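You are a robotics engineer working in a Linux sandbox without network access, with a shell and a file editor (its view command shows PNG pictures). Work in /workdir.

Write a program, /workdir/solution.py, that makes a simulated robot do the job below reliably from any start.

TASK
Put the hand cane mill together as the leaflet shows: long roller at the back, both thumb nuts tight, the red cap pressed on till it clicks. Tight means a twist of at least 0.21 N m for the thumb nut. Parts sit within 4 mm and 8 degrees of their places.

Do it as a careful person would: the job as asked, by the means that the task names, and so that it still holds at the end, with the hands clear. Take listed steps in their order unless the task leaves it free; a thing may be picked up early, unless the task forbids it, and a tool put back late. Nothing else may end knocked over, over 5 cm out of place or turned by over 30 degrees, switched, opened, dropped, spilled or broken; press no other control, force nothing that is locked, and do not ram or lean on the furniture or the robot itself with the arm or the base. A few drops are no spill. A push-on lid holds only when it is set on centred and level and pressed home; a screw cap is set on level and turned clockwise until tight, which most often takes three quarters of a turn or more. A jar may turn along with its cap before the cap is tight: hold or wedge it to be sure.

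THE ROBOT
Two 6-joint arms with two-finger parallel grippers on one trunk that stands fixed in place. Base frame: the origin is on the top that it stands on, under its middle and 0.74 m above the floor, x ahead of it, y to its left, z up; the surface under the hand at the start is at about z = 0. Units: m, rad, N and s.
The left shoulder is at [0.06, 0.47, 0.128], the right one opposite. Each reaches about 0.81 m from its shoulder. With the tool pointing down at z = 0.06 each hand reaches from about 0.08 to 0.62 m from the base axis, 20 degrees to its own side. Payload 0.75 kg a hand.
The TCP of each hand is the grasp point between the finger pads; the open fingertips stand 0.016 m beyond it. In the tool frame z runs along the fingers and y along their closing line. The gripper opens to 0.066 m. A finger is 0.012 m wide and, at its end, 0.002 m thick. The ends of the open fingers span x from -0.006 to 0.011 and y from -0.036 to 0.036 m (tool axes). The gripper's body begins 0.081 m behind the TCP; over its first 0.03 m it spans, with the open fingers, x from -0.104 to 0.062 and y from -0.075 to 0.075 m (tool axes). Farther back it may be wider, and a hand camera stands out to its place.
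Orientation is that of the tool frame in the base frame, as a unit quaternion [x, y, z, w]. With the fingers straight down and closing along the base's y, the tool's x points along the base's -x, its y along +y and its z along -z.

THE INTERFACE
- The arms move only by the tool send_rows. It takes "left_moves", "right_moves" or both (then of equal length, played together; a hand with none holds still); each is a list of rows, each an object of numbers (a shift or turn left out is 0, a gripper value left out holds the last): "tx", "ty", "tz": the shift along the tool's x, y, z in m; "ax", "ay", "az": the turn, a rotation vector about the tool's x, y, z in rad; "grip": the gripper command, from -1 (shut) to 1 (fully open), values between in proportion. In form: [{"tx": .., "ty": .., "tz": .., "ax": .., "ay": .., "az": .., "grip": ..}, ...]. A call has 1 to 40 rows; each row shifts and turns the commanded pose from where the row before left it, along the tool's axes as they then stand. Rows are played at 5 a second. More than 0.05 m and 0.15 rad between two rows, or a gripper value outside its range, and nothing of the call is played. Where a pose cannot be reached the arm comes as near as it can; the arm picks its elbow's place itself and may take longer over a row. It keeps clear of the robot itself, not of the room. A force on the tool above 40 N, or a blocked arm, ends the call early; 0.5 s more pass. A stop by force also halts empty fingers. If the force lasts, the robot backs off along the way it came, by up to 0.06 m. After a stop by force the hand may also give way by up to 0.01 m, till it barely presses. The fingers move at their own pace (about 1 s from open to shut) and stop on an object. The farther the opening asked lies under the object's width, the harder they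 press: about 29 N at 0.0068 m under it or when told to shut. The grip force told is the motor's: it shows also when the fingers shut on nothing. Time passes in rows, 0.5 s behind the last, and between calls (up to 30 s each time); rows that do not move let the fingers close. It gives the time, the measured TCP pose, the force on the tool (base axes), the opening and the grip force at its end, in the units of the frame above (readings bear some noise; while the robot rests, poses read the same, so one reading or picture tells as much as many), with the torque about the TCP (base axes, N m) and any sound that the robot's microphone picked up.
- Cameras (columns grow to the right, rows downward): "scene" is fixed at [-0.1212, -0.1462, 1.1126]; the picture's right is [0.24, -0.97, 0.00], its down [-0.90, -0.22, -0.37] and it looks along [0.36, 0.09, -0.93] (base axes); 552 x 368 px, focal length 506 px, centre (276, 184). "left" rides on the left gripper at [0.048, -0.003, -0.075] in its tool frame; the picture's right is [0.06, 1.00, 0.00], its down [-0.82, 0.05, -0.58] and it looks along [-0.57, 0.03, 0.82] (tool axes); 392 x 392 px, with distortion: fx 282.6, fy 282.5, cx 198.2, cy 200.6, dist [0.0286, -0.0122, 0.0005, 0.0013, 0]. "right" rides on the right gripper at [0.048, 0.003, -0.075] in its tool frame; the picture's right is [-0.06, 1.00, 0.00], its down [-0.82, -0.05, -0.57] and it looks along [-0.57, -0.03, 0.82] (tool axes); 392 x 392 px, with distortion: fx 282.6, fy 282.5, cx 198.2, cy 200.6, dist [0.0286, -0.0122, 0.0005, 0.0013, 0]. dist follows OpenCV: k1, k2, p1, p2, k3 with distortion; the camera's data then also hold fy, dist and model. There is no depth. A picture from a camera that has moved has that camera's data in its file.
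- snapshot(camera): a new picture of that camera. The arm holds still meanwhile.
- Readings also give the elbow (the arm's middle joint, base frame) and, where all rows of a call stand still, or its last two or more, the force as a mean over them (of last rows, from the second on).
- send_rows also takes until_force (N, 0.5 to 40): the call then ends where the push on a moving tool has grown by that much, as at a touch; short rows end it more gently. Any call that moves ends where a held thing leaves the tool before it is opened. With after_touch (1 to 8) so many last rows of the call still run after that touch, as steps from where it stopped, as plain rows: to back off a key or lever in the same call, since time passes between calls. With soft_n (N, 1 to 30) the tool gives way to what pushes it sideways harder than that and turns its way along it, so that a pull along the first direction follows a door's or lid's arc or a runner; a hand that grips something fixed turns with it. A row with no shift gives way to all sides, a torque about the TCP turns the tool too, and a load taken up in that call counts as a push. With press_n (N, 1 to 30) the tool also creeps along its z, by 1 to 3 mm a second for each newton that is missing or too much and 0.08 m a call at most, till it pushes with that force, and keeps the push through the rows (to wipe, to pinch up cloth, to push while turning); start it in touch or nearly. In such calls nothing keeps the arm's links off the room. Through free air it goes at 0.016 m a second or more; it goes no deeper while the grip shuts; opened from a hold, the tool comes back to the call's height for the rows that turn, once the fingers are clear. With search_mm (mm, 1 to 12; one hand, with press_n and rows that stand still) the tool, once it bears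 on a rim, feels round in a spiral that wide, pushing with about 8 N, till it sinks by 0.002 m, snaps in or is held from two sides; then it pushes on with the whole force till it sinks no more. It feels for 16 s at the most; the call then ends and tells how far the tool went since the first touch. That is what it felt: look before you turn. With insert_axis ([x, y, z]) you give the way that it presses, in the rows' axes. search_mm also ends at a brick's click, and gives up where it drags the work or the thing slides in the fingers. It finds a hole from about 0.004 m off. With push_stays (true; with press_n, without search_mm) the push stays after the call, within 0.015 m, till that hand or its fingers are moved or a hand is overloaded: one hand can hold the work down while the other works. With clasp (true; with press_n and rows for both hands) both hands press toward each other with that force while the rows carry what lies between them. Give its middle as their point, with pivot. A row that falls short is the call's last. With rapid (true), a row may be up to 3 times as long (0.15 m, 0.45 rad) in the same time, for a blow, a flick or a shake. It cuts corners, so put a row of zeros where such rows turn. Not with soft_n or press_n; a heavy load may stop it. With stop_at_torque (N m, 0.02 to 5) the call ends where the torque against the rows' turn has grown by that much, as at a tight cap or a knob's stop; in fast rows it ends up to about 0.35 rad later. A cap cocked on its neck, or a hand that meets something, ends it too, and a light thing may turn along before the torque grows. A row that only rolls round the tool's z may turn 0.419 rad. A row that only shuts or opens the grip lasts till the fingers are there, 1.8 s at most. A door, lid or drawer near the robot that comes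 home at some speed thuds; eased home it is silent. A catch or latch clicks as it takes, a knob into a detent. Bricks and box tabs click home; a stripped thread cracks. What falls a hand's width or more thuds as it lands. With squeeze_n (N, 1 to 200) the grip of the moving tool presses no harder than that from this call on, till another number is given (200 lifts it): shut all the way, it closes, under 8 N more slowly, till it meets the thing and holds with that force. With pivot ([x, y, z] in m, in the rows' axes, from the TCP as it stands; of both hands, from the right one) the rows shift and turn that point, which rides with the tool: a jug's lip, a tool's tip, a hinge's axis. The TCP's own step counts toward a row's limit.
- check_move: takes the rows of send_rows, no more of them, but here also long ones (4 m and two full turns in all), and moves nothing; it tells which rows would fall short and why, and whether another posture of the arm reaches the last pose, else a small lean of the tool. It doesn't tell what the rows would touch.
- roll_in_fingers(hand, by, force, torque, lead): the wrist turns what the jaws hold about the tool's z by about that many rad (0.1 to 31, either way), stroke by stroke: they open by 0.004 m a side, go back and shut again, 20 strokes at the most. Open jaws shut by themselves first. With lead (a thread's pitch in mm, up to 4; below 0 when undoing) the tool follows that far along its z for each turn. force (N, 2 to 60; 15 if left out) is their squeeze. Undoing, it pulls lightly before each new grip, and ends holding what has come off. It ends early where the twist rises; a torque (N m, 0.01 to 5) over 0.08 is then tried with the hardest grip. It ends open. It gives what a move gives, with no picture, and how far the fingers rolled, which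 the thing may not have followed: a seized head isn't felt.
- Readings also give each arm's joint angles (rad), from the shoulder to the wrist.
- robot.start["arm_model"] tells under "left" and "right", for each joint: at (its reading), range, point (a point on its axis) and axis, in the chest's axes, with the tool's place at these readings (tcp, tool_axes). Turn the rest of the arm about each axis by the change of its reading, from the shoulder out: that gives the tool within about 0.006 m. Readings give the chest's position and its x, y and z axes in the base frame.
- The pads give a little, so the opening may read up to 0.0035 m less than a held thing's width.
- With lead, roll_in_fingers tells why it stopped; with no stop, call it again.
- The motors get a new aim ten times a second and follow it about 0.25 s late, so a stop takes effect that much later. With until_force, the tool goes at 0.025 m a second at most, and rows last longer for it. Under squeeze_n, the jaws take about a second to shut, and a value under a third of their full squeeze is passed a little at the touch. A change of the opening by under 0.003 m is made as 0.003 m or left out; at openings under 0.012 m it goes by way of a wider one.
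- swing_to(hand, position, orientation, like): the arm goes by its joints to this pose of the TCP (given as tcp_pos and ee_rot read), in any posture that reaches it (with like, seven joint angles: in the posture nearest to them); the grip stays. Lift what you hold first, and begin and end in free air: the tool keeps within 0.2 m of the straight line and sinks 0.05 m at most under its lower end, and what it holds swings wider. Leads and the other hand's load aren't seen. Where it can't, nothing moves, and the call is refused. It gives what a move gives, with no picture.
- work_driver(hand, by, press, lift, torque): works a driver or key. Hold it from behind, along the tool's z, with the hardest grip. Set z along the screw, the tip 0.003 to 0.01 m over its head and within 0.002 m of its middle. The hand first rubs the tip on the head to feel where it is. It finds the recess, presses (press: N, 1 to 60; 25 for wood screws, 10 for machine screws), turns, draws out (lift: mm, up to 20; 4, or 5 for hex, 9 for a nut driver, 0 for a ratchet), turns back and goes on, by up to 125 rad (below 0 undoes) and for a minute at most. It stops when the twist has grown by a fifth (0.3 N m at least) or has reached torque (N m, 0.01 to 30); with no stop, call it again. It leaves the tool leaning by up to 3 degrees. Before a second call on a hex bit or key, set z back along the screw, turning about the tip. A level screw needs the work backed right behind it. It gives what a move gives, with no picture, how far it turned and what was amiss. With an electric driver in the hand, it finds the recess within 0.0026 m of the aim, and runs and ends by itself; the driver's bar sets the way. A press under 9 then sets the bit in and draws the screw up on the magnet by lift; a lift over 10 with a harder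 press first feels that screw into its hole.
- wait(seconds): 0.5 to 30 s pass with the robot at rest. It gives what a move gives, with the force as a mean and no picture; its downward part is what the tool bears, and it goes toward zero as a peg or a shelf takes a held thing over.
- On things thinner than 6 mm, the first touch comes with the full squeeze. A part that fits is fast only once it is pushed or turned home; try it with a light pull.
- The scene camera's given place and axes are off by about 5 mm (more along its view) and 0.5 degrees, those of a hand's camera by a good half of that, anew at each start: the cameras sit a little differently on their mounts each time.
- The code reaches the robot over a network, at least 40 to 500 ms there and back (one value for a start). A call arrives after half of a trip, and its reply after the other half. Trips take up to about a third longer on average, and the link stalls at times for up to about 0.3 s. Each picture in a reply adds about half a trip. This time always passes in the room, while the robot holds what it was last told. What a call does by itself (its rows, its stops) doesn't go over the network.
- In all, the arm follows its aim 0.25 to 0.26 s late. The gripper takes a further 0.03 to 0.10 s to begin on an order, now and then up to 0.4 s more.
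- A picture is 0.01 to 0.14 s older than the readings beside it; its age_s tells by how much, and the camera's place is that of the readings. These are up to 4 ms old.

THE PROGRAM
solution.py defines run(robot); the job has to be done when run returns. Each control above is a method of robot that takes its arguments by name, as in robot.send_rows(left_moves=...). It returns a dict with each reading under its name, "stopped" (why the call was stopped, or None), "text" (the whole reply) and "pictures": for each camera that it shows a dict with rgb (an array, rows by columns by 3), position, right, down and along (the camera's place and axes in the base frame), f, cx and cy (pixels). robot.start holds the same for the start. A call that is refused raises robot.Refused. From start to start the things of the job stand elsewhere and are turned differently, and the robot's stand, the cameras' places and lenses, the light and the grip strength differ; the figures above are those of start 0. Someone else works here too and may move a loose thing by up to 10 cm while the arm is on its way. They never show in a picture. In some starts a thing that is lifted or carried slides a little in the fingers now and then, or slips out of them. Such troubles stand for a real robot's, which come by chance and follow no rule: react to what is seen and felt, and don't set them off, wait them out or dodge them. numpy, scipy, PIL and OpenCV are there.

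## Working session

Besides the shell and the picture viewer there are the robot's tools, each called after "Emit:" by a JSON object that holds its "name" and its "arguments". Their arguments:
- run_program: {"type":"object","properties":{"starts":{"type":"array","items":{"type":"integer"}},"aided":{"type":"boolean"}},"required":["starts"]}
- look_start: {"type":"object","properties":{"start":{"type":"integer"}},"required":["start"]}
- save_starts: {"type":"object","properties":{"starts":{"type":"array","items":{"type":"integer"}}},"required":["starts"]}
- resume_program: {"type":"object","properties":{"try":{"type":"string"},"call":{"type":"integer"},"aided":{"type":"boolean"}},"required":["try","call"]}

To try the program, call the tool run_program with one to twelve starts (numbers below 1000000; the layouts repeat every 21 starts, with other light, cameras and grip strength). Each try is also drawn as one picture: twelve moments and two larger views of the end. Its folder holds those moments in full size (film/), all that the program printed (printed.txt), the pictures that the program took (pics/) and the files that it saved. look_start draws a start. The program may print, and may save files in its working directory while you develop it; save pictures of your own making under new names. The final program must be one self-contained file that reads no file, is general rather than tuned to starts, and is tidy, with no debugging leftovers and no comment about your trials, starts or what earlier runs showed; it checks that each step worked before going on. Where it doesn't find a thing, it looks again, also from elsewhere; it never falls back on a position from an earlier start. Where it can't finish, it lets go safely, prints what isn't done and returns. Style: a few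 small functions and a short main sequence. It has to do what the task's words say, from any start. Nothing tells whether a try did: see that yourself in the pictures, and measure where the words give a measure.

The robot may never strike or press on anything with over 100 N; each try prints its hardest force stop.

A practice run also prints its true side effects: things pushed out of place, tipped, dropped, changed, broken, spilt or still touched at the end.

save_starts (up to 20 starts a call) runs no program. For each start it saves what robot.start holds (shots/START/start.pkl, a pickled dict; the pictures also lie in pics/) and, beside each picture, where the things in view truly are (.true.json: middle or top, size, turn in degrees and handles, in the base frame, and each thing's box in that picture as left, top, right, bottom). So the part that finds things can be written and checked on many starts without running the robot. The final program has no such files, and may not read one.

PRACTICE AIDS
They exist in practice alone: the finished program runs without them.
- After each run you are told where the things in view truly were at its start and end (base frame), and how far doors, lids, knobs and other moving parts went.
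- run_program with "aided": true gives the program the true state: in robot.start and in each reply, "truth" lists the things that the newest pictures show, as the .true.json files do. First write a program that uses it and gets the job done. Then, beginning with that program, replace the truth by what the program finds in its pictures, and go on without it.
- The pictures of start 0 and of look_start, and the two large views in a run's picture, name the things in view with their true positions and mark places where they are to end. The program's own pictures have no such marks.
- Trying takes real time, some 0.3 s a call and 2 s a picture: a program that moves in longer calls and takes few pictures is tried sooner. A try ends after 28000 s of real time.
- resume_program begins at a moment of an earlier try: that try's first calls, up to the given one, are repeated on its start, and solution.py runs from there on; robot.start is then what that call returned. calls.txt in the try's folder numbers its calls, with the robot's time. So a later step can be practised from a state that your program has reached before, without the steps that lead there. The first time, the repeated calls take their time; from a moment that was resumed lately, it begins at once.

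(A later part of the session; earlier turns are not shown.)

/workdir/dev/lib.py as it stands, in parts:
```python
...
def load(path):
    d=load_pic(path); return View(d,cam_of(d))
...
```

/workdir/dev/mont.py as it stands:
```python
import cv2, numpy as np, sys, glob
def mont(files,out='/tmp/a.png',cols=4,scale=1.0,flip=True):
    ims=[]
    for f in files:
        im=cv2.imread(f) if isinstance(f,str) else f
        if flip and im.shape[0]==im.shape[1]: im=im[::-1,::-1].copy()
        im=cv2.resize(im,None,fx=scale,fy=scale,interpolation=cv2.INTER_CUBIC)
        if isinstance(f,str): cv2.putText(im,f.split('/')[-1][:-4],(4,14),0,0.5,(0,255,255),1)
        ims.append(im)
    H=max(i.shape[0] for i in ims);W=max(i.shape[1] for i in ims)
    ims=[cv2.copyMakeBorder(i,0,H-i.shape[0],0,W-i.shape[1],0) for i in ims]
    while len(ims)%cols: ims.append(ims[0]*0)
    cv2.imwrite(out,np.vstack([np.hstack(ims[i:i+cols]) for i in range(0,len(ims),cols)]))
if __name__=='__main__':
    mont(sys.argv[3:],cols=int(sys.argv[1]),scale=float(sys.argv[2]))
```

```bash
cd /workdir; cat src/f_bench.py dev/lib.py dev/proto.py solution.py; cat dev/d.sh
```

```text
# ---------------------------------------------------------------- the bench: what stands where, and moving over it

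FIXTURES = [(Shape(rod((60, 0), (60, 75)), rod((35, 75), (35, 600))), frame()),
            *[(Shape(rod((105, 0), (105, 12)), rod((70, 12), (70, 150))), frame((60, y, 0))) for y in (-470, 470)]]


class Thing:
    def __init__(self, name, pose):
        self.name, self.shape, self.pose, self.fitted = name, SHAPES[name], pose, False

    @property
    def middle(self):
        return apply(self.pose, self.shape.middle)


class Bench:
    def __init__(self, robot):
        self.robot = robot
        self.arms = [Arm(robot, 'left'), Arm(robot, 'right')]
        self.things, self.foot = [], None

    def other(self, arm):
        return self.arms[arm is self.arms[0]]

    def standing(self, *omit):
        """All things that no hand holds, as (shape, pose)."""
        omit += tuple(arm.held for arm in self.arms)
        return [(thing.shape, thing.pose) for thing in self.things if thing not in omit]

    def obstacles(self, arm, *omit):
        other = self.other(arm)
        return self.standing(*omit) + FIXTURES + other.bodies(other.joints)

    def room(self, arm, path, obstacles):
        """The least clearance on the way from where the arm is through a list of joint angles."""
        least = 30
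        for a, b in zip([arm.joints, *path], path):
            for angles in np.linspace(a, b, int(abs(b - a) @ [30, 30, 20, 10, 10, 5]) + 2)[1:]:
                least = min(least, clearance(arm.bodies(angles), obstacles))
        return least

    def travel(self, arm, goal):
        """Takes the tool to a pose in free air, over whatever is in the way."""
        if not arm.reaches(goal):
            raise Trouble('a pose is out of reach')
        obstacles, end = self.obstacles(arm), arm.solve(goal)
        needed = min(20, *(clearance(arm.bodies(angles), obstacles) - 2 for angles in (arm.joints, end)))
        routes = [[end]] + [[raised(arm, arm.pose, z), raised(arm, goal, z), end] for z in (130, 190, 250, 320, 400)]
        for route in routes:
            if self.room(arm, route, obstacles) >= needed:
                if not arm.follow(route, 25 if arm.held else 35):
                    raise Trouble('the arm was stopped on its way: %s' % arm.reply['stopped'])
                return
        raise Trouble('no free way for the %s arm' % arm.side)

    def park(self, arm):
        side = np.sign(arm.shoulder[1])
        self.travel(arm, frame((270, 540 * side, 310)) @ tool_axes(0.3 * side, 0))


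def raised(arm, pose, z):
    """Joint angles that hold the tool at height z or more over a pose, drawn in as far as its reach asks."""
    pose = above(pose, max(0, z - pose[2, 3]))
    inward = unit((arm.shoulder - pose[:3, 3]) * [1, 1, 0])
    for pull in range(0, 300, 15):
        if arm.reaches(frame(pull * inward) @ pose):
            return arm.solve(frame(pull * inward) @ pose)
    return arm.solve(frame(arm.shoulder + [0, 0, z - 128] - 300 * inward) @ tool_axes(np.arctan2(*-inward[1::-1]), 0.3))


def bearing(arm, point):
    return np.arctan2(point[1] - arm.shoulder[1], point[0] - arm.shoulder[0])


def viewpoint(arm, target, distance, heading, slant):
    """The tool pose from which the hand's camera sees the target in the middle, looking slant off the vertical."""
    pose = tool_axes(heading, slant - 35 * DEG)
    camera = pose @ arm.mount
    return frame(target - distance * camera[:3, 2] - camera[:3, 3]) @ pose


# ---------------------------------------------------------------- calibration

def calibrate_camera(arm):
    """Finds where the camera sits on the hand, from the fingertips in its picture."""
    view = arm.look()
    view.screens = []
    tips = Shape(*fingers(arm.width, FINGER[:2]))
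    found = fit([view], tips, arm.pose, [3, 3, 4, .004, .004, .004], view.camera, spans=(30, 15, 6, 3, 2, 2))
    arm.mount = inv(found.pose) @ view.camera
    return found.quality


def varied_viewpoints(bench, arm, target, count):
    """Free poses for looking at a point, with joint angles as unlike each other as can be."""
    goals = [viewpoint(arm, target, distance, bearing(arm, target) + aside, slant) for distance, aside, slant in
             itertools.product((220, 280, 340), (0, -.6, .6, -1.3, 1.3), (.6, .3, .9))]
    goals = [goal for goal in goals if arm.reaches(goal) and goal[2, 3] > 150
             and clearance(arm.bodies(arm.solve(goal)), bench.obstacles(arm)) > 25]
    angles, chosen = np.array([arm.solve(goal) for goal in goals]) * [2, 1, 1, 1, 1, .3], [0]
    while len(chosen) < min(count, len(goals)):
        chosen.append(norm(angles[:, None] - angles[chosen], axis=2).min(1).argmax())
    return [goals[i] for i in sorted(chosen, key=lambda i: angles[i, 5])]


def calibrate_joints(bench):
    """Finds the offsets of the joint readings, and the foot's place, from several views of the foot."""
    foot, sights = bench.foot, []
    for arm in bench.arms:
        guess = foot.pose
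        for goal in varied_viewpoints(bench, arm, apply(foot.pose, (0, 0, FLOOR)), 6):
            bench.travel(arm, goal)
            view = arm.look()
            found = fit([view], foot.shape, guess, [15, 15, 15, .05, .05, .08], start=slide(view, foot.shape, guess, 40),
                        spans=(12, 8, 5, 3, 2, 2))
            if found.quality > 0.45:
                sights.append((arm, arm.angles, inv(view.camera) @ found.pose))
        bench.park(arm)

    def misfit(values):
        place, zeros = spin(values[2], (*values[:2], 0)), dict(zip(bench.arms, values[3:].reshape(2, 6)))
        errors = [gap(place, arm.forward(angles + zeros[arm]) @ arm.mount @ seen) / [.6, .6, 1, .004, .004, .003]
                  for arm, angles, seen in sights]
        return np.concatenate([*errors, values[3:] / 0.04])

    values = least_squares(misfit, np.r_[foot.pose[:2, 3], yaw_of(foot.pose), np.zeros(12)], loss='soft_l1',
                           x_scale='jac').x
    foot.pose = spin(values[2], (*values[:2], 0))
    for arm, zero in zip(bench.arms, values[3:].reshape(2, 6)):
        arm.zero = zero
    return values, misfit(values)[:-12].reshape(-1, 6) * [.6, .6, 1, 4, 4, 3]
import glob,os,sys
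for f in sorted(glob.glob('/workdir/src/[a-z]_*.py')):
    exec(compile(open(f).read(),f,'exec'),globals())
import json,pickle,time
from mont import mont
np.set_printoptions(precision=2,suppress=True,linewidth=200)
def cam_of(p):
    U,_,V=np.linalg.svd(np.array([p['right'],p['down'],p['along']]).T); T=frame(np.array(p['position'])*1000); T[:3,:3]=U@V; return T
def load_pic(path):
    d=json.load(open(path[:-4]+'.json')); d['rgb']=cv2.imread(path)[:,:,::-1].copy(); return d
def load(path):
    d=load_pic(path); return View(d,cam_of(d))
COLS=((0,255,255),(255,0,255),(255,255,0),(0,0,255),(0,255,0),(255,128,0))
def overlay(view,items,scale=2,screens=(),text='',normals=False):
    im=cv2.resize((view.image[:,:,::-1]*255).astype(np.uint8),None,fx=scale,fy=scale,interpolation=cv2.INTER_CUBIC)
    for k,(shape,pose) in enumerate(items):
        _,_,px,n,c=view.edges(shape,pose,[s for s in screens if s[0] is not shape],4)
        for (u,v),m in zip(px,n):
            p=(int((u+.5)*scale),int((v+.5)*scale)); cv2.circle(im,p,1 if scale>=2 else 0,COLS[k%6],-1)
            if normals: cv2.line(im,p,(int(p[0]+6*m[0]),int(p[1]+6*m[1])),COLS[k%6])
    if im.shape[0]==im.shape[1]: im=im[::-1,::-1].copy()
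    if text: cv2.putText(im,text,(4,14),0,0.5,(0,255,255),1)
    return im
def sheet(ims,cols=4,scale=1.0,out='/tmp/a.png'): mont(ims,out,cols,scale,flip=False)
NAMES={'mill foot':'foot','strainer cup':'cup','bearing plate':'plate','thumb nut':'nut','crank cap':'cap'}
def truth_pose(t):
    n=NAMES.get(t['name'],t['name'])
    if n not in SHAPES: return n,None
    c=np.array(t['centre'])*1000; sh=SHAPES[n]; R=spin(t['yaw']*DEG)
    mid={'foot':np.array([0,-8,60.5])}.get(n,sh.middle)
    if t['tilt']>45: R=R@frame(turn=(0,np.pi/2,0))
    T=frame(c-R[:3,:3]@mid)@R
    if t['tilt']<5 and abs(T[2,3])<1.5: T[2,3]=0
    return n,T
def truth_things(bench,truth):
    for t in (truth['things'] if isinstance(truth,dict) else truth):
        n,T=truth_pose(t)
        if T is not None and not any(o.name==n and norm(o.pose[:3,3]-T[:3,3])<15 for o in bench.things):
            bench.things.append(Thing(n,T))
            if n=='foot': bench.foot=bench.things[-1]
DBG={'n':0,'on':False,'calls':0}
def name_of(shape): return next((k for k,v in SHAPES.items() if v is shape),'?')
def dbg(view,items,text,screens=()):
    if not DBG['on']: return
    os.makedirs('dbg',exist_ok=True); DBG['n']+=1
    cv2.imwrite(f"dbg/{DBG['n']:04d}.jpg",overlay(view,items,2,screens,f"{DBG['n']} c{DBG['calls']} {text}"))
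_fit=fit
def fit(views,shape,guess,sigma,*a,**k):
    r=_fit(views,shape,guess,sigma,*a,**k)
    if DBG['on']:
        dbg(views[-1],[(shape,r.pose)],f'{name_of(shape)} q{r.quality:.2f} n{r.count}',k.get('screens',()))
        log(f"   #{DBG['n']} fit {name_of(shape)} q{r.quality:.2f} n{r.count} d",r.pose[:3,3]-guess[:3,3],gap(guess,r.pose)[3:]/DEG)
    return r
def log(*a):
    with open('log.txt','a') as f: print(f"c{DBG['calls']}",*a,file=f)
class Spy:
    def __init__(s,robot): s.r=robot; s.start=robot.start; s.Refused=robot.Refused; DBG['on']=True
    def __getattr__(s,name):
        def call(**k):
            r=getattr(s.r,name)(**k); DBG['calls']+=1
            if r.get('truth'): DBG['truth']=r['truth']
            with open('calls.pkl','ab') as f: pickle.dump((name,k,{a:b for a,b in r.items() if a!='pictures'}),f)
            extra=[l for l in r['text'].split('\n') if not l.startswith(('left_','right_','time_s','chest','left joints','right joints'))]
            if extra and name!='snapshot': log('   ROBOT',name,' / '.join(extra)[:600])
            return r
        return call
from lib import *
def setup(robot):
    robot=Spy(robot); b=Bench(robot); truth_things(b,robot.start['truth'])
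    DBG['on']=False
    for a in b.arms: calibrate_camera(a); a.rezero()
    for a in b.arms: b.park(a)
    calibrate_joints(b); DBG['on']=True
    return b
def state(b,path):
    pickle.dump(([(a.zero,a.mount,a.told_mount,a.aim,a.drift,a.way,a.grasp,b.things.index(a.held) if a.held else None) for a in b.arms],[(t.name,t.pose,t.fitted) for t in b.things]),open(path,'wb'))
    log('STATE',path)
def restore(robot,path):
    A,T=pickle.load(open(path,'rb')); st=robot.start
    st['pictures']={s:dict(position=[0,0,0],right=[1,0,0],down=[0,1,0],along=[0,0,1]) for s in('left','right')}
    robot=Spy(robot); robot.start=st; b=Bench(robot)
    for n,p,f in T: t=Thing(n,p); t.fitted=f; b.things.append(t)
    b.foot=next(t for t in b.things if t.name=='foot')
    for a,v in zip(b.arms,A):
        a.zero,a.mount,a.told_mount,a.aim,a.drift,a.way,a.grasp,h=v; a.held=None if h is None else b.things[h]
    return b
def near(b,name,p): return min((t for t in b.things if t.name==name),key=lambda t:norm(t.middle[:2]-p))
def gpose(point,heading,lean,depth=13): return frame(point)@tool_axes(heading,lean)@frame((-3,0,-depth))
def sight(b,a,t,span=25,sig=(6,6,1.5,.012,.012,.1)):
    v=a.look(); sc=b.standing(t)
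    r=fit([v],t.shape,t.pose,sig,start=slide(v,t.shape,t.pose,span,sc),screens=sc); t.pose=r.pose; return r
def inhand(b,a,v=None,sig=(1.5,.5,1.5,.02,.05,.03)):
    v=v or a.look(); g=a.pose@a.grasp
    r=fit([v],a.held.shape,g,sig,a.pose@frame((3,0,13)),start=slide(v,a.held.shape,g,8),screens=b.standing())
    a.grasp=inv(a.pose)@r.pose; a.held.pose=r.pose; log('in hand',gap(frame((3,0,13),(0,np.pi,0)),a.grasp)/[1,1,1,DEG,DEG,DEG],'w',a.width); return v
def seefoot(b,a,v):
    f=b.foot; sc=b.standing(f)+([(a.held.shape,a.pose@a.grasp)] if a.held else [])
    r=fit([v],f.shape,f.pose,(2,2,2,.008,.008,.008),start=slide(v,f.shape,f.pose,10,sc),screens=sc)
    for t in b.things:
        if t.fitted: t.pose=r.pose@inv(f.pose)@t.pose
    f.pose=r.pose
def take(b,a,t,point,heading,lean,size,depth=13,back=35):
    G=lambda: gpose(apply(t.pose,point),heading() if callable(heading) else heading,lean,depth)
    b.travel(a,above(G(),80)); a.grip(OPEN); sight(b,a,t); a.move(above(G(),back),12); a.grip(min(OPEN,size+18))
    if sight(b,a,t,12,(2,2,1.5,.01,.01,.05)).quality<0.15:
        a.move(above(a.pose,80)); a.grip(OPEN); a.look(); T=DBG['truth']; T=T['things'] if isinstance(T,dict) else T
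        t.pose=min((p for n,p in map(truth_pose,T) if n==t.name),key=lambda p:norm(p[:3,3]-t.pose[:3,3])); log('moved',t.pose[:3,3])
        return take(b,a,t,point,heading,lean,size,depth,back)
    a.move(above(G(),6),6); a.move(G(),2); sight(b,a,t,6,(1,1,1,.005,.005,.03)); log('grasp error',gap(G(),a.pose))
    if norm(gap(G(),a.pose)[:3])>1.2: a.move(G(),2); log('grasp error',gap(G(),a.pose))
    a.held,a.grasp=t,inv(a.pose)@t.pose
    p=a.pose; a.grip(0); log('shut',a.width,a.reply[a.side+'_grip_force'],gap(p,a.pose)); inhand(b,a)
    a.move(above(a.pose,40),6); log('force',a.reply[a.side+'_contact_force']); inhand(b,a)
def over(b,a,seat,h):
    want=b.foot.pose@above(seat,h); now=a.pose@a.grasp
    return want,want@inv(a.grasp)
def rel(b,a,seat): return gap(b.foot.pose@seat,a.pose@a.grasp)/[1,1,1,DEG,DEG,DEG]
def both(b,a,seat):
    v=a.look(); seefoot(b,a,v); inhand(b,a,v,(.7,.3,.7,.01,.02,.02)); log('REL',rel(b,a,seat),a.reply[a.side+'_contact_force'])
def still(a,n,**k):
    p=a.pose; a.read(a.robot.send_rows(**{a.side+'_moves':[{}]*n},**k)); log('moved',a.pose[:3,3]-p[:3,3],a.reply[a.side+'_contact_force'])
def show(b,a,views=((0,1.45),(0,2.1))):
    o=b.other(a); s=np.sign(a.shoulder[1]); T=gpose((290,60*s,190),-1.1*s,0); b.travel(a,T); c=apply(a.pose@a.grasp,a.held.shape.middle)
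    for aside,slant in views:
        for d in (95+a.held.shape.radius*1.2,130+a.held.shape.radius*1.2,170+a.held.shape.radius*1.2):
            g=viewpoint(o,c,d,bearing(o,c)+aside,slant)
            if o.reaches(g) and clearance(o.bodies(o.solve(g)),b.obstacles(o))>12:
                b.travel(o,g); v=o.look(); dbg(v,[],'show'); P=a.pose@a.grasp
                with open('shown.pkl','ab') as f: pickle.dump((a.held.name,v,P,a.pose,a.width),f)
                break
    b.park(o)
import sys; sys.path.insert(0,'/workdir/dev')
from proto import *
def run(robot):
    b=restore(robot,'/workdir/dev/s2_cal.pkl'); L,R=b.arms
    t=near(b,'bush',(287,333)); take(b,L,t,(0,0,19),bearing(L,t.middle),0,32)
    show(b,L)
    hd=bearing(L,b.foot.middle)
    seat=frame((*BEARINGS[0],12)); seat=seat@spin(yaw_of(inv(b.foot.pose)@tool_axes(hd,0)@L.grasp))
    b.travel(L,over(b,L,seat,45)[1]); both(b,L,seat)
    for off in ((0,0),(1.5,0),(0,-1.5),(-2.5,0),(0,3)):
        s=frame((*off,0))@seat; log('--- offset',off)
        L.move(over(b,L,s,22)[1],4); both(b,L,seat); L.move(over(b,L,s,17)[1],2); log('pre',rel(b,L,seat))
        L.move(over(b,L,s,9)[1],1.5,False); both(b,L,seat)
        if rel(b,L,seat)[2]>12:
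            still(L,5,press_n=8,search_mm=5,insert_axis=list(map(float,-L.pose[2,:3]))); both(b,L,seat); L.resume()
        L.move(above(L.pose,30-rel(b,L,seat)[2]),3); L.rezero()
#!/bin/bash
# usage: d.sh run cols scale n1 n2 ...  (a-b ranges allowed)
cd /workdir; python3 - "$@" 2>/dev/null <<'PY'
import sys,glob,cv2; sys.path.insert(0,'dev')
from mont import mont
r=sorted(glob.glob(f'runs/{sys.argv[1]}*'))[-1]; ns=[]
for a in sys.argv[4:]:
    p=a.split('-'); ns+=range(int(p[0]),int(p[-1])+1)
ims=[cv2.imread(f'{r}/dbg/{n:04d}.jpg') for n in ns]
mont([i for i in ims if i is not None],cols=int(sys.argv[2]),scale=float(sys.argv[3]),flip=False)
PY
```

```bash
cd /workdir; cat runs/015_start2/log.txt | cut -c1-260 | tail -70; dev/d.sh 015 4 0.5 18-33
```

```text
c12    #3 fit bush q0.48 n87 d [-3.91  2.   -0.04] [ 0.08 -0.08  0.05]
c15    #4 fit bush q0.59 n110 d [ 0.88 -0.69 -2.21] [-0.01  0.01  0.11]
c18    #5 fit bush q0.59 n146 d [0.22 0.02 0.03] [ 0.01 -0.03  0.19]
c18 grasp error [-0.3  -0.    0.46  0.01  0.   -0.01]
c19 shut 31.0 23.7 [ 0.53 -0.48  0.06  0.    0.   -0.  ]
c20    #6 fit bush q0.60 n138 d [ 0.75 -0.48 -0.19] [ 1.34 -1.9  -0.07]
c20 in hand [  0.7    0.18 -18.73   1.13  -2.38 -34.95] w 31.0
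c21 force [1.3, 0.4, -4.9]
c22    #7 fit bush q0.63 n136 d [ 0.74 -0.49 -0.37] [ 1.5  -2.11  0.01]
c22 in hand [  1.58   0.13 -19.1    1.94  -4.88 -34.93] w 31.0
c28    #9 fit foot q0.89 n338 d [0.24 0.67 0.38] [ 0.02  0.42 -0.12]
c28    #10 fit bush q0.66 n137 d [ 0.06 -0.    0.07] [ 0.12 -0.24 -0.04]
c28 in hand [  1.6    0.19 -19.03   1.99  -5.15 -34.97] w 31.0
c28 REL [ 2.21 -0.41 44.61  0.28 -0.91  0.18] [0.6, -1.5, 0.7]
c28 --- offset (0, 0)
c30    #11 fit foot q0.88 n301 d [-0.    0.28  0.14] [-0.25 -0.06 -0.01]
c30    #12 fit bush q0.65 n136 d [ 0.02 -0.03 -0.05] [-0.03  0.   -0.06]
c30 in hand [  1.64   0.19 -19.07   1.96  -5.14 -35.04] w 31.0
c30 REL [-0.41  1.94 21.84  0.39  0.02  0.19] [0.1, -1.7, 1.3]
c31 pre [-0.5   0.07 16.63  0.06  0.39 -0.06]
c33    #13 fit foot q0.87 n317 d [-0.11  0.01 -0.12] [-0.07 -0.05 -0.02]
c33    #14 fit bush q0.55 n134 d [ 0.05  0.14 -0.5 ] [-0.19  0.2  -0.05]
c33 in hand [  1.59   0.3  -19.58   1.84  -4.88 -35.09] w 31.0
c33 REL [ 1.5   1.84 10.96  0.06  0.01 -0.1 ] [0.5, -3.1, 6.2]
c35 --- offset (1.5, 0)
c37    #15 fit foot q0.87 n303 d [-0.08 -0.35 -0.06] [-0.08  0.   -0.  ]
c37    #16 fit bush q0.57 n133 d [-0.08  0.17 -0.43] [-0.2   0.22 -0.03]
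c37 in hand [  1.44   0.31 -20.03   1.72  -4.6  -35.12] w 31.0
c37 REL [ 1.1   0.59 22.39 -0.09  0.3  -0.15] [1.6, -2.5, 0.1]
c38 pre [ 2.8  -1.46 14.52 -0.19 -0.08  0.26]
c40    #17 fit foot q0.87 n318 d [-0.02  0.22  0.09] [-0.02 -0.03 -0.02]
c40    #18 fit bush q0.57 n132 d [-0.04  0.05 -0.19] [-0.13  0.17 -0.02]
c40 in hand [  1.4    0.3  -20.22   1.65  -4.4  -35.14] w 31.0
c40 REL [ 1.64  1.39 10.    0.02  0.44 -0.08] [1.0, -4.0, 4.8]
c42 --- offset (0, -1.5)
c44    #19 fit foot q0.86 n304 d [ 0.09 -0.12  0.12] [-0.09  0.01 -0.  ]
c44    #20 fit bush q0.56 n133 d [-0.1   0.02 -0.14] [-0.07  0.04  0.01]
c44 in hand [  1.35   0.22 -20.36   1.59  -4.34 -35.13] w 31.0
c44 REL [ 0.23 -1.07 22.86 -0.    0.08 -0.08] [4.0, -7.1, -0.3]
c45 pre [-0.19 -2.56 14.78 -0.17  0.11  0.3 ]
c47    #21 fit foot q0.88 n322 d [-0.08  0.15 -0.05] [ 0.09 -0.    0.02]
c47    #22 fit bush q0.54 n133 d [-0.1   0.18  0.01] [-0.06  0.13  0.  ]
c47 in hand [  1.14   0.22 -20.37   1.57  -4.19 -35.12] w 31.0
c47 REL [ 0.24  1.06 10.33  0.37  0.22 -0.21] [-0.1, -2.2, 6.1]
c49 --- offset (-2.5, 0)
c51    #23 fit foot q0.84 n321 d [-0.23  0.07  0.1 ] [-0.14 -0.03 -0.04]
c51    #24 fit bush q0.53 n133 d [-0.06  0.15  0.06] [-0.12  0.19  0.01]
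c51 in hand [  0.98   0.23 -20.32   1.52  -3.98 -35.12] w 31.0
c51 REL [-2.38 -0.92 18.86  0.15  0.27 -0.12] [3.4, -5.7, 0.7]
c52 pre [-3.74 -1.07 15.26 -0.46  0.35 -0.07]
c54    #25 fit foot q0.85 n326 d [ 0.11 -0.14 -0.06] [ 0.03 -0.04 -0.02]
c54    #26 fit bush q0.53 n134 d [-0.04  0.08  0.03] [-0.12  0.18  0.02]
c54 in hand [  0.89   0.24 -20.3    1.46  -3.76 -35.1 ] w 31.0
c54 REL [-2.24  2.11 11.21  0.26  0.29 -0.01] [0.0, -1.5, 6.7]
c56 --- offset (0, 3)
c58    #27 fit foot q0.85 n308 d [ 0.21  0.06 -0.05] [0.05 0.02 0.04]
c58    #28 fit bush q0.50 n133 d [-0.06  0.13  0.21] [-0.12  0.22  0.02]
c58 in hand [  0.73   0.24 -20.11   1.41  -3.51 -35.08] w 30.700000000000003
c58 REL [ 0.2   2.43 20.94 -0.09  0.21  0.01] [0.7, -1.0, 2.2]
c59 pre [-0.71  2.54 16.62 -0.26  0.18  0.09]
c61    #29 fit foot q0.84 n317 d [ 0.11  0.16 -0.27] [0.1  0.01 0.  ]
c61    #30 fit bush q0.31 n144 d [-0.05  0.19  0.05] [-0.1   0.23 -0.03]
c61 in hand [  0.53   0.28 -20.07   1.39  -3.26 -35.12] w 30.700000000000003
c61 REL [ 0.66  4.77 13.43  0.33  0.33 -0.35] [-0.2, -2.1, 9.5]
c62    ROBOT send_rows the left tool went since the first touch: [-0.0005, -0.006, -0.0084]
c62 moved [-1.22 -5.63 -8.36] [-11.5, 14.0, 12.8]
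c63    #31 fit foot q0.91 n316 d [-0.09  0.17 -0.16] [-0.41 -0.2  -0.11]
c63    #32 fit bush q0.03 n144 d [ 0.38  0.01 -0.51] [ 0.01 -0.    0.03]
c63 in hand [  0.72   0.64 -20.56   1.39  -3.26 -35.09] w 30.4
c63 REL [ 6.24  4.93  4.88 -0.44  0.97 -3.19] [-11.5, 14.0, 12.8]
```

View /tmp/a.png

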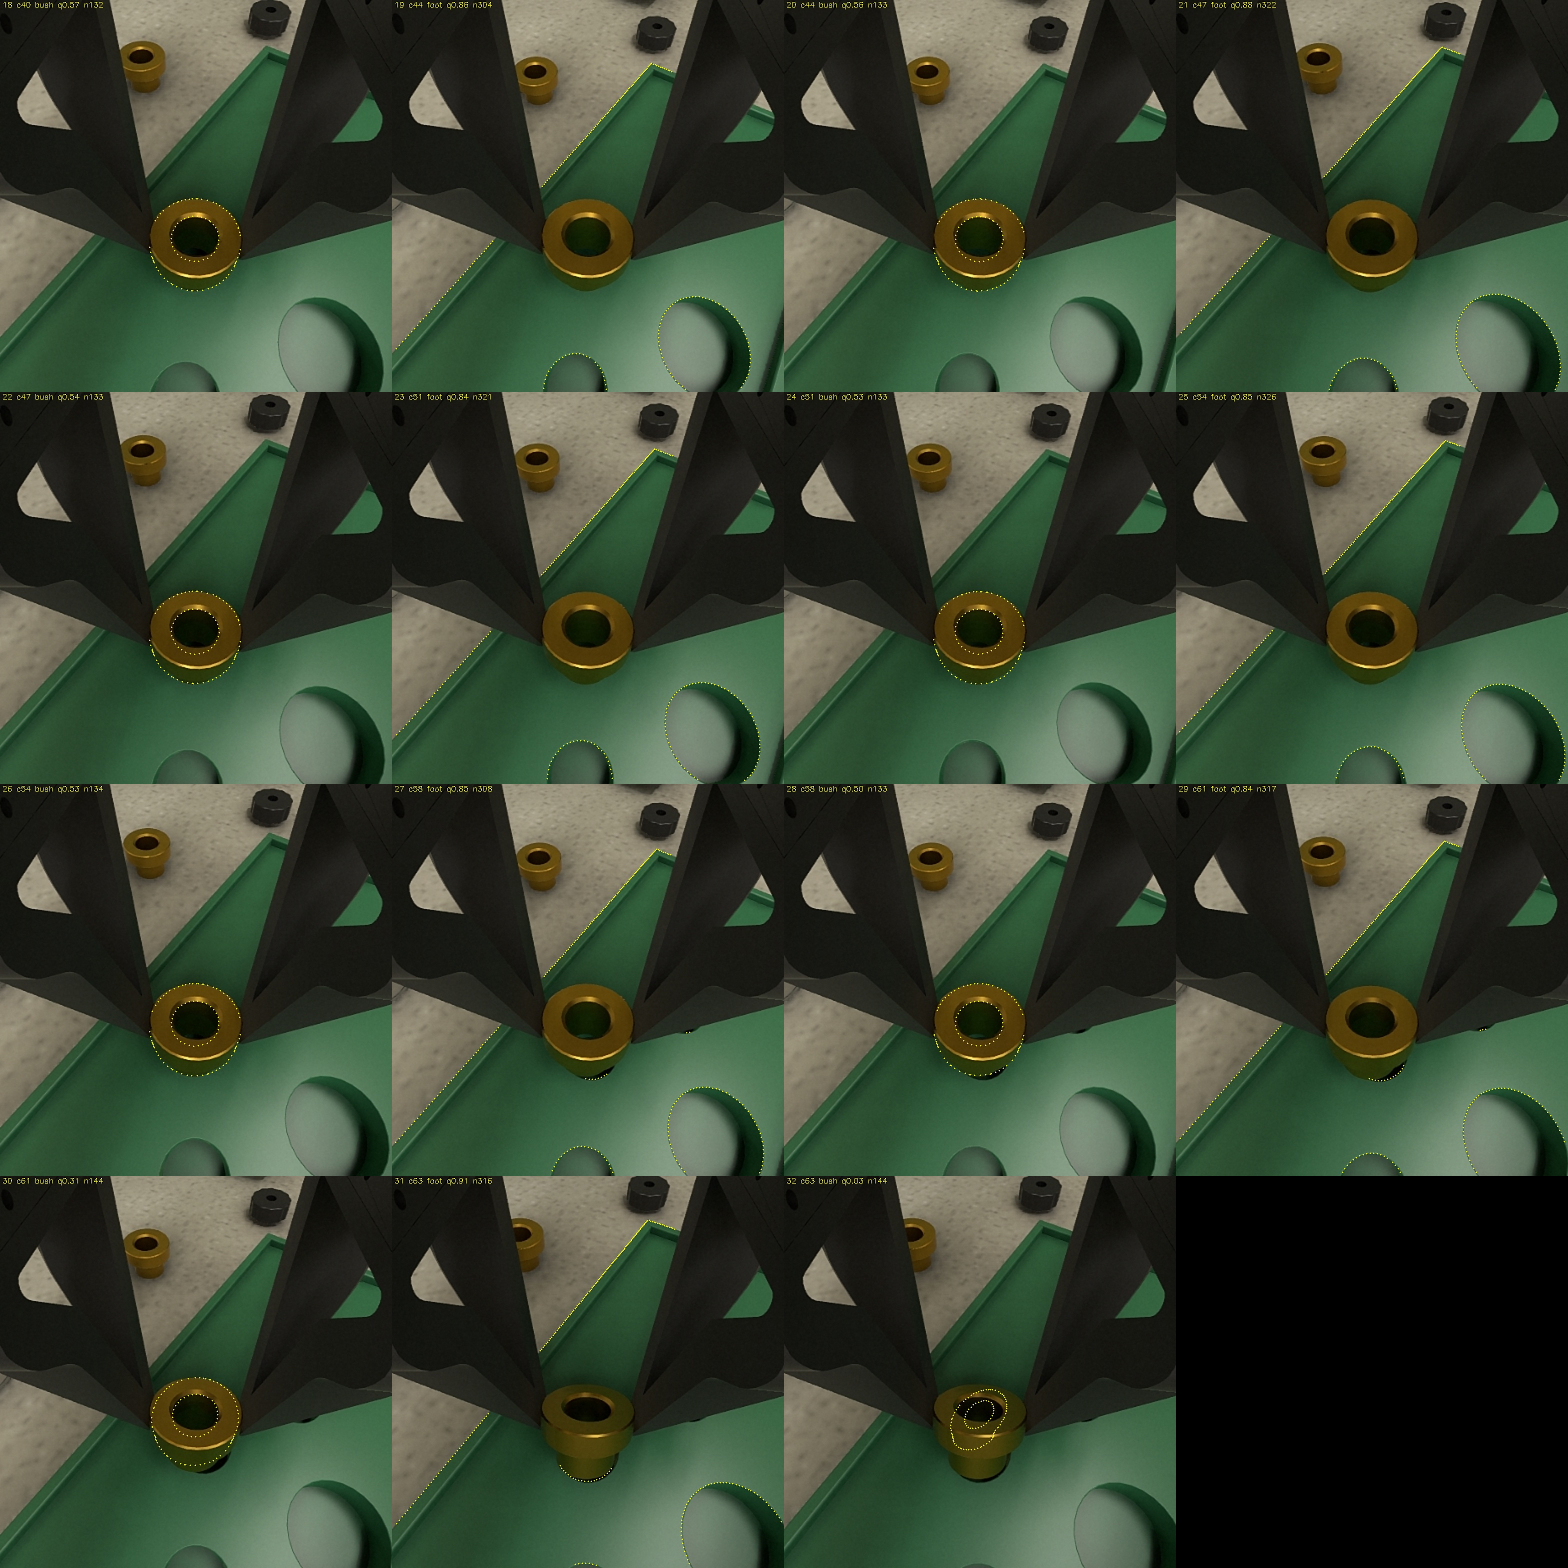

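```bash
cd /workdir; python3 - <<'E'
import json,glob,pickle
import numpy as np
seen={}
for s in range(20):
    for f in glob.glob(f'shots/{s}/*.true.json')+glob.glob(f'shots/{s}/pics/*.true.json'):
        T=json.load(open(f)); T=T['things'] if isinstance(T,dict) else T
        for t in T:
            k=(t['name'],t.get('tilt',0)>45)
            if k not in seen: seen[k]=t; print(s,{a:b for a,b in t.items() if a!='box'})
E
ls shots/0 shots/0/* | head -30; cat dev/meas.py; cat dev/lay.py; python3 dev/lay.py
```

```text
0 {'name': 'mill foot', 'centre': [0.211, -0.147, 0.061], 'size': [0.27, 0.138, 0.121], 'yaw': -79.0, 'tilt': 0, 'foot_top_z': [0.0, 0.121]}
0 {'name': 'bush', 'centre': [0.204, 0.373, 0.011], 'size': [0.032, 0.032, 0.022], 'yaw': -154.0, 'tilt': 0, 'foot_top_z': [0.0, 0.023]}
0 {'name': 'long roller', 'centre': [0.32, 0.213, 0.07], 'size': [0.044, 0.044, 0.139], 'yaw': -108.0, 'tilt': 0, 'foot_top_z': [0.0, 0.14]}
0 {'name': 'short roller', 'centre': [0.407, 0.332, 0.052], 'size': [0.044, 0.044, 0.104], 'yaw': -135.0, 'tilt': 0, 'foot_top_z': [0.0, 0.104]}
0 {'name': 'gear', 'centre': [0.41, -0.113, 0.008], 'size': [0.052, 0.052, 0.015], 'yaw': -144.0, 'tilt': 0, 'foot_top_z': [0.0, 0.015]}
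0 {'name': 'short roller', 'centre': [0.428, -0.056, 0.022], 'size': [0.044, 0.044, 0.104], 'yaw': 0.0, 'tilt': 90, 'foot_top_z': [-0.009, 0.052]}
0 {'name': 'spacer', 'centre': [0.191, 0.113, 0.034], 'size': [0.022, 0.022, 0.069], 'yaw': 53.0, 'tilt': 0, 'foot_top_z': [0.0, 0.069]}
0 {'name': 'strainer cup', 'centre': [0.305, 0.145, 0.015], 'size': [0.032, 0.032, 0.03], 'yaw': 32.0, 'tilt': 0, 'foot_top_z': [0.0, 0.03]}
0 {'name': 'bearing plate', 'centre': [0.383, -0.403, 0.018], 'size': [0.246, 0.054, 0.008], 'yaw': -81.0, 'tilt': 0, 'foot_top_z': [0.014, 0.022]}
0 {'name': 'crank', 'centre': [0.478, -0.345, 0.032], 'size': [0.101, 0.028, 0.063], 'yaw': 88.0, 'tilt': 0, 'foot_top_z': [0.0, 0.063]}
0 {'name': 'thumb nut', 'centre': [0.166, -0.34, 0.008], 'size': [0.032, 0.032, 0.016], 'yaw': 121.0, 'tilt': 0, 'foot_top_z': [0.0, 0.016]}
1 {'name': 'long roller', 'centre': [0.461, 0.248, 0.022], 'size': [0.044, 0.044, 0.139], 'yaw': -90.0, 'tilt': 90, 'foot_top_z': [-0.006, 0.05]}
1 {'name': 'drive gear', 'centre': [0.302, -0.479, 0.012], 'size': [0.052, 0.052, 0.024], 'yaw': 140.0, 'tilt': 0, 'foot_top_z': [0.0, 0.024]}
7 {'name': 'spacer', 'centre': [0.544, 0.414, 0.01], 'size': [0.022, 0.022, 0.069], 'yaw': 92.0, 'tilt': 90, 'foot_top_z': [-0.004, 0.025]}
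shots/0/start.pkl

shots/0:
pics
start.pkl

shots/0/pics:
000_left.json
000_left.png
000_left.true.json
000_right.json
000_right.png
000_right.true.json
000_scene.json
000_scene.png
000_scene.true.json
from vis import *
from mont import mont
P='/workdir/runs/005_start0/pics/'
def meas(files,make,G,keys,pos,yaw=0,R=None,spans=(6,4,3,2,2),crop=220,uv0=None):
    views=[load(P+f+'.png') for f in files]; Ts=[]
    for i,v in enumerate(views):
        mask_dark(v)
        T=inv(v.T)@frame(pos,turn([0,0,np.radians(yaw)]) if R is None else R)
        if uv0:
            c=np.mean([m.middle() for m in make(G) if hasattr(m,'middle')][:1],0); p=apply(T,c); r=v.ray([uv0[i]])[0]; T[:3,3]+=r/np.linalg.norm(r)*np.linalg.norm(p)-p
        T=slide(v,make(G),T,20 if uv0 else 50)
        T,q,n=fit(v,make(G),T,[.01,.01,.01,.03,.03,.1],(8,6,4)); Ts.append(T)
    G,Ts=bundle(views,Ts,make,G,keys,spans,verbose=False,sig=[.02,.02,.02,.01,.01,.1])
    print(files,{k:round(float(G[k]*1000),2) for k in G})
    out=[]
    for v,T in zip(views,Ts):
        im=show(v,make(G),T,3); E,ok=visible(v,make(G),T,.002); c=(project(v,T,E)[1].mean(0)*3).astype(int)
        im=np.pad(im,((crop,crop),(crop,crop),(0,0))); out.append(im[c[1]:c[1]+2*crop,c[0]:c[0]+2*crop])
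        print('   ',(v.T@T)[:3,3].round(4),np.degrees(rotvec(v.T@T)).round(1))
    return out
def up(x,y): return (391-x/1.2,391-y/1.2)
if __name__=='__main__':
    o=[]
    bush=lambda g:[cued(Rod(g['r'],g['zf'],g['h']-.0008,show='tbso'),BRASS),cued(Rod(g['rb'],0.001,g['zf'],show='bso'),BRASS),cued(Ring(g['ri'],g['h']-.001),DARK)]
    o+=meas(['077_left','080_left'],bush,dict(r=.016,h=.0225,zf=.0135,rb=.0105,ri=.008),['zf','rb','ri','h'],(.204,.373,0))
    cap=lambda g:[cued(Rod(g['r'],0,g['h'],show='tbso'),RED),cued(Rod(g['rt'],g['h'],g['ht'],show='to'),RED)]
    o+=meas(['082_left','084_left'],cap,dict(r=.010,h=.014,rt=.0075,ht=.017),['h','rt','ht'],(.25,.28,0),uv0=[up(235,205),up(215,225)])
    def lobes(r,r2,n=10): 
        a=np.arange(4*n)*2*np.pi/(4*n); rr=np.where(np.arange(4*n)%4<2,r,r2); return np.c_[rr*np.cos(a),rr*np.sin(a)]
    nut=lambda g:[cued(Rod(g['r'],0,g['h'],show='tbso'),DARK),cued(Ring(g['ri'],g['h']),DARK)]
    o+=meas(['030_right','032_right'],nut,dict(r=.0156,h=.016,ri=.004),['h','ri'],(.166,-.34,0),uv0=[up(287,305),up(257,250)])
    sp=lambda g:[cued(Rod(g['r'],0,g['h'],show='tbso'),LIGHT),cued(Ring(g['ri'],g['h']),DARK)]
    o+=meas(['113_left','116_left'],sp,dict(r=.011,h=.069,ri=.005),['h','ri'],(.191,.113,0),uv0=[up(248,240),up(315,240)])
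    mont(o,cols=4)
import json,glob,pickle,numpy as np
SH={'L':np.array([0.06,0.47]),'R':np.array([0.06,-0.47])}
def things(s):
    out=[]
    fs=sorted(glob.glob(f'/workdir/shots/{s}/pics/*.true.json'),key=lambda f:'scene' not in f)
    for f in fs:
        for t in json.load(open(f))['things']:
            if not any(t['name']==o['name'] and np.linalg.norm(np.subtract(t['centre'],o['centre']))<0.005 for o in out): out.append(t)
    return out
if __name__=='__main__':
  for s in range(20):
    T=things(s); f=[t for t in T if t['name']=='mill foot'][0]; c=np.array(f['centre'][:2])
    d={h:np.linalg.norm(c-SH[h]) for h in SH}
    st=pickle.load(open(f'shots/{s}/start.pkl','rb'))
    o=f"{s:2d} foot {c} {f['yaw']:.0f} L{d['L']:.2f} R{d['R']:.2f} |"
    for t in sorted(T,key=lambda t:t['name']):
        if t is f: continue
        p=np.array(t['centre'][:2]); e={h:np.linalg.norm(p-SH[h]) for h in SH}
        h=min(SH,key=lambda h:max(e[h],d[h])); m=max(e[h],d[h])
        o+=f" {t['name'].replace('short ','s').replace('long ','l').replace('strainer ','').replace('bearing ','').replace('thumb ','').replace('drive ','d')[:3]}{'*' if t['tilt']>20 else ''}{h}{e[h]*100:.0f}"
    print(o)
 0 foot [ 0.211 -0.147] -79 L0.64 R0.36 | plaR33 busL17 busR58 busR55 craR44 geaR50 geaR22 lroL37 sroL37 sro*R55 spaR60 spaR53 cupL41 nutR17 nutR14
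 1 foot [ 0.212 -0.112] -84 L0.60 R0.39 | plaR38 busR54 busL34 busR58 craR15 dgeR24 geaR48 geaR31 lro*L46 sroL41 sro*L31 spaL22 spaL58 cupR53 nutR16
 2 foot [0.266 0.056] -94 L0.46 R0.56 | plaR36 busR54 busL27 busL14 craR23 dgeR29 geaR36 geaR20 lroL43 sroL50 sroL27 spaL32 spaL24 cupL54 nutR43
 3 foot [ 0.136 -0.05 ] -91 L0.53 R0.43 | plaR37 busL39 busL23 busL31 craR30 dgeR42 geaR48 geaR16 lroL40 sro*L43 sroL57 spaL47 spaL37 cupL18 nutR38
 4 foot [ 0.27  -0.034] -96 L0.55 R0.48 | plaR34 busL25 busL34 busL14 craR48 dgeR43 geaR30 lroL54 sroL51 sroL57 spaR63 spaR59 cupL22 nutR23 nutR20
 5 foot [ 0.195 -0.002] -109 L0.49 R0.49 | plaR44 busL30 busL60 busL21 craR19 dgeR54 geaR14 geaR26 lroL55 sroL26 sro*L51 spaL28 spaL46 cupL25 nutR29
 6 foot [ 0.203 -0.033] -57 L0.52 R0.46 | plaR41 busL57 busL57 busL28 craR26 dgeR54 geaR26 geaR34 lroL20 sroL30 sroL36 spaL49 spaL20 cupL54 nutR28
 7 foot [0.195 0.151] -77 L0.35 R0.64 | plaR43 busL58 busL25 busL16 craR31 dgeR50 geaL58 geaR16 lroL49 sro*L45 sroL50 spa*L49 spaL35 cupL47 nutL58
 8 foot [ 0.223 -0.117] -83 L0.61 R0.39 | plaR36 busL54 busR53 busL35 craR14 dgeR20 geaR36 lroL44 sroL29 sro*R60 spaR55 spaR47 cupL25 nutR25 nutR31
 9 foot [ 0.229 -0.057] -66 L0.55 R0.45 | plaR38 busR43 busL17 busL54 craR27 dgeR26 geaR30 geaR15 lroL45 sroL40 sroL58 spaL32 spaL28 cupL48 nutR27
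10 foot [0.209 0.06 ] -87 L0.44 R0.55 | plaR43 busL42 busL52 busL30 craR18 dgeR23 geaL56 geaR33 lro*L45 sro*L56 sroL42 spaL22 spaL22 cupL18 nutR37
11 foot [ 0.257 -0.112] -90 L0.61 R0.41 | plaR28 busR60 busL13 busL40 craR22 dgeR52 geaR15 geaR33 lroL32 sroL31 sroL50 spaR53 spaR51 cupL31 nutR29
12 foot [0.208 0.029] -86 L0.47 R0.52 | plaR40 busL42 busL24 busL43 craR17 dgeR38 geaR58 geaR16 lroL48 sroL35 sroL41 spaL58 spaR51 cupL21 nutR35
13 foot [ 0.134 -0.182] 9 L0.66 R0.30 | plaR31 busR46 busR63 busL30 craR15 dgeR37 geaR22 geaR19 lro*L58 sro*L44 sroR59 spaR49 spaL29 cupR61 nutR14
14 foot [ 0.246 -0.123] 90 L0.62 R0.39 | plaR38 busR52 busL50 busR56 craR22 dgeR27 geaR47 geaR18 lroL54 sroL32 sroR57 spaR58 spaR49 cupL21 nutR24
15 foot [0.234 0.077] -105 L0.43 R0.57 | plaR40 busL23 busL59 busL56 craR28 dgeR20 geaR20 geaR15 lroL46 sroL29 sroL40 spaL49 spaL27 cupL21 nutR38
16 foot [ 0.168 -0.124] -89 L0.60 R0.36 | plaR34 busL24 busR53 busR59 craR18 dgeR44 geaR50 geaR27 lroL51 sroL44 sroL55 spaL58 spaR53 cupL27 nutR40
17 foot [0.381 0.024] 78 L0.55 R0.59 | plaR41 busL29 busL51 busL47 craR18 dgeR26 geaR29 geaR18 lroL42 sroL23 sroL48 spaL37 spaL19 cupL32 nutR39
18 foot [0.22 0.06] 126 L0.44 R0.55 | plaR38 busR42 busL41 busL51 craR23 dgeR48 geaR18 geaR13 lroL39 sroL29 sroL50 spaR59 spaL50 cupL22 nutR33
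19 foot [0.234 0.118] 99 L0.39 R0.61 | plaR40 busR55 busL18 busL49 craR22 dgeR25 geaL59 geaR46 lroL53 sro*L26 sroL48 spaL44 spaL39 cupL30 nutR34
```

View /workdir/start0/pics/000_scene.png

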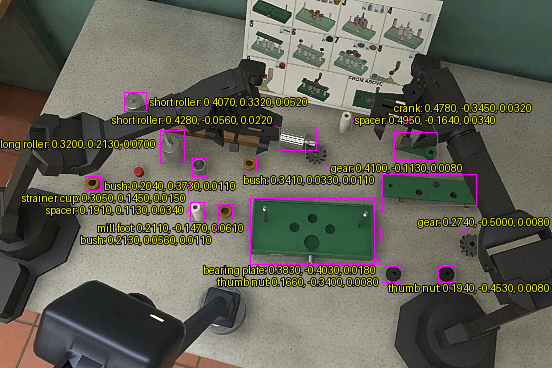

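```bash
cd /workdir; ls runs/005_start0/pics/*.png | wc -l; cat dev/mont.py; python3 - <<'E'
import sys,glob,cv2; sys.path.insert(0,'dev')
from mont import mont
fs=sorted(glob.glob('runs/005_start0/pics/*_left.png')+glob.glob('runs/005_start0/pics/*_right.png'))
print(len(fs))
ims=[]
for f in fs:
    im=cv2.imread(f)[::-1,::-1].copy(); im=cv2.resize(im,(196,196),interpolation=cv2.INTER_AREA); cv2.putText(im,f.split('/')[-1][:5],(2,12),0,0.45,(0,255,255),1); ims.append(im)
mont(ims,cols=9,scale=1,flip=False)
E
```

```text
39
import cv2, numpy as np, sys, glob
def mont(files,out='/tmp/a.png',cols=4,scale=1.0,flip=True):
    ims=[]
    for f in files:
        im=cv2.imread(f) if isinstance(f,str) else f
        if flip and im.shape[0]==im.shape[1]: im=im[::-1,::-1].copy()
        im=cv2.resize(im,None,fx=scale,fy=scale,interpolation=cv2.INTER_CUBIC)
        if isinstance(f,str): cv2.putText(im,f.split('/')[-1][:-4],(4,14),0,0.5,(0,255,255),1)
        ims.append(im)
    H=max(i.shape[0] for i in ims);W=max(i.shape[1] for i in ims)
    ims=[cv2.copyMakeBorder(i,0,H-i.shape[0],0,W-i.shape[1],0) for i in ims]
    while len(ims)%cols: ims.append(ims[0]*0)
    cv2.imwrite(out,np.vstack([np.hstack(ims[i:i+cols]) for i in range(0,len(ims),cols)]))
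if __name__=='__main__':
    mont(sys.argv[3:],cols=int(sys.argv[1]),scale=float(sys.argv[2]))
38
```

View /tmp/a.png

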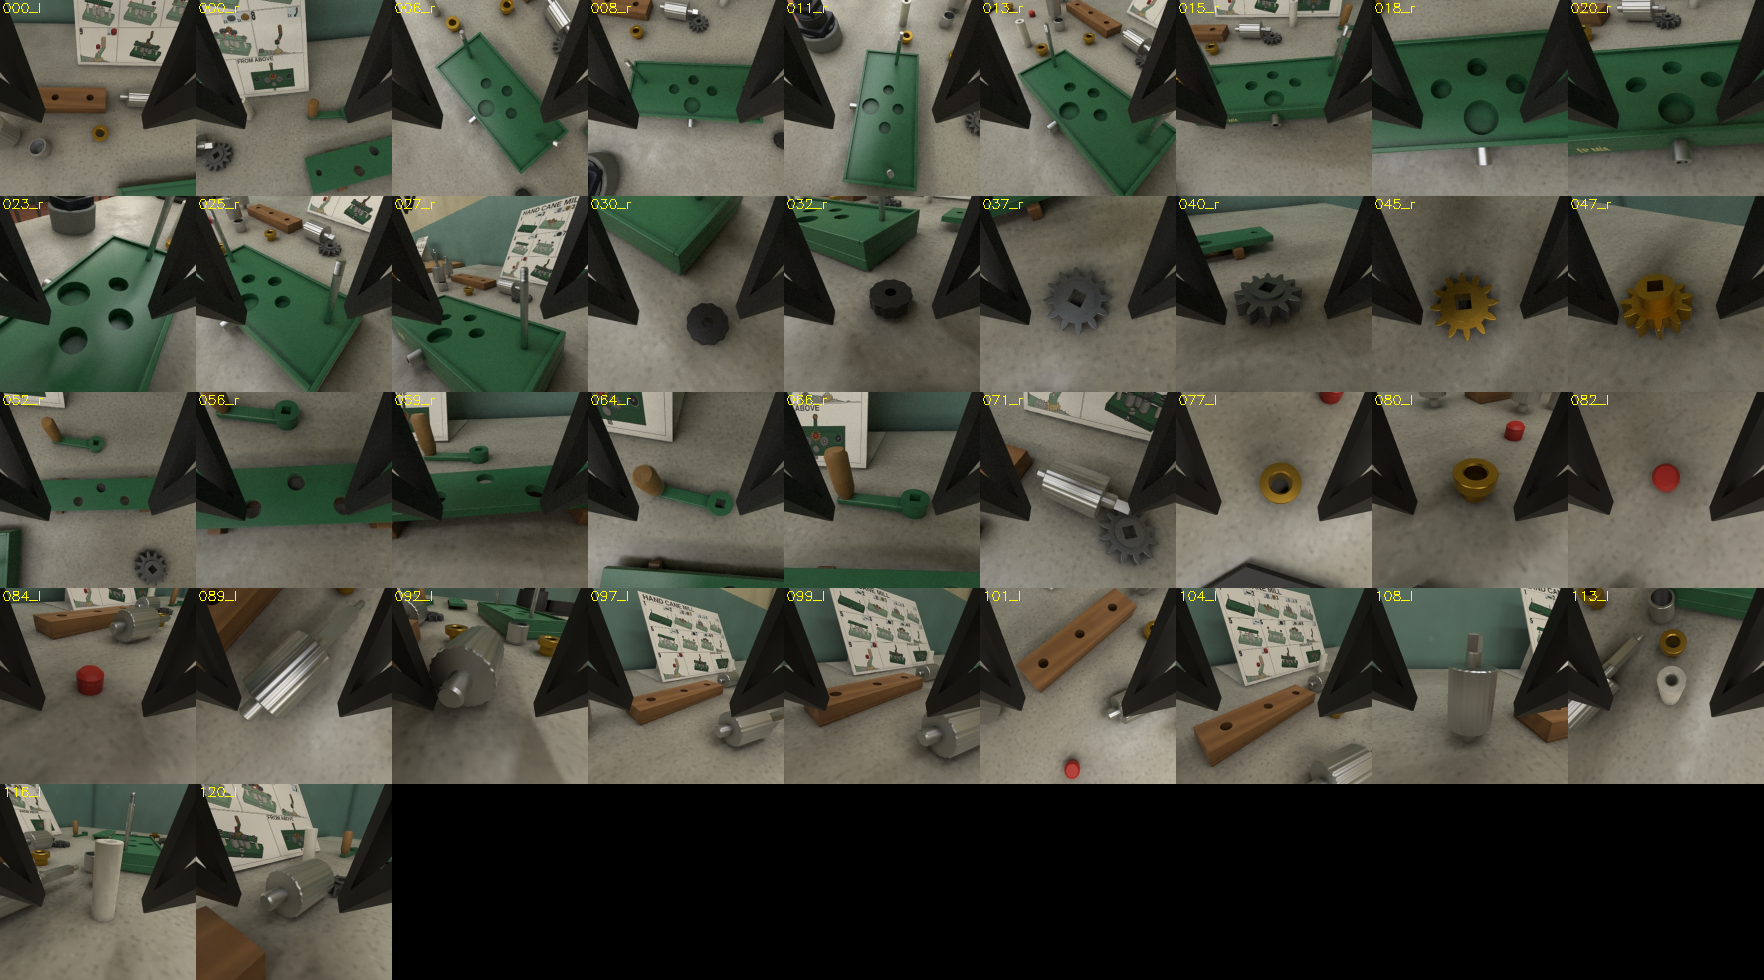

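```bash
cd /workdir; python3 - <<'E'
import sys,glob,cv2,numpy as np; sys.path.insert(0,'dev')
from mont import mont
def crop(n,x,y,r=90,s=3):
    f=glob.glob(f'runs/005_start0/pics/{n:03d}_*.png')[0]
    im=cv2.imread(f)[::-1,::-1]; im=np.pad(im,((r,r),(r,r),(0,0)))[y:y+2*r,x:x+2*r]
    im=(255*(im/255.)**0.7).astype(np.uint8)
    return cv2.resize(im,(540,540),interpolation=cv2.INTER_CUBIC)
mont([crop(37,195,208),crop(40,185,205),crop(45,185,220),crop(47,180,220),crop(64,190,200,120),crop(66,180,185,120),crop(108,200,200,130),crop(71,200,220,130),crop(89,200,160,160)],cols=3,flip=False)
E
```

```text
(no output)
```

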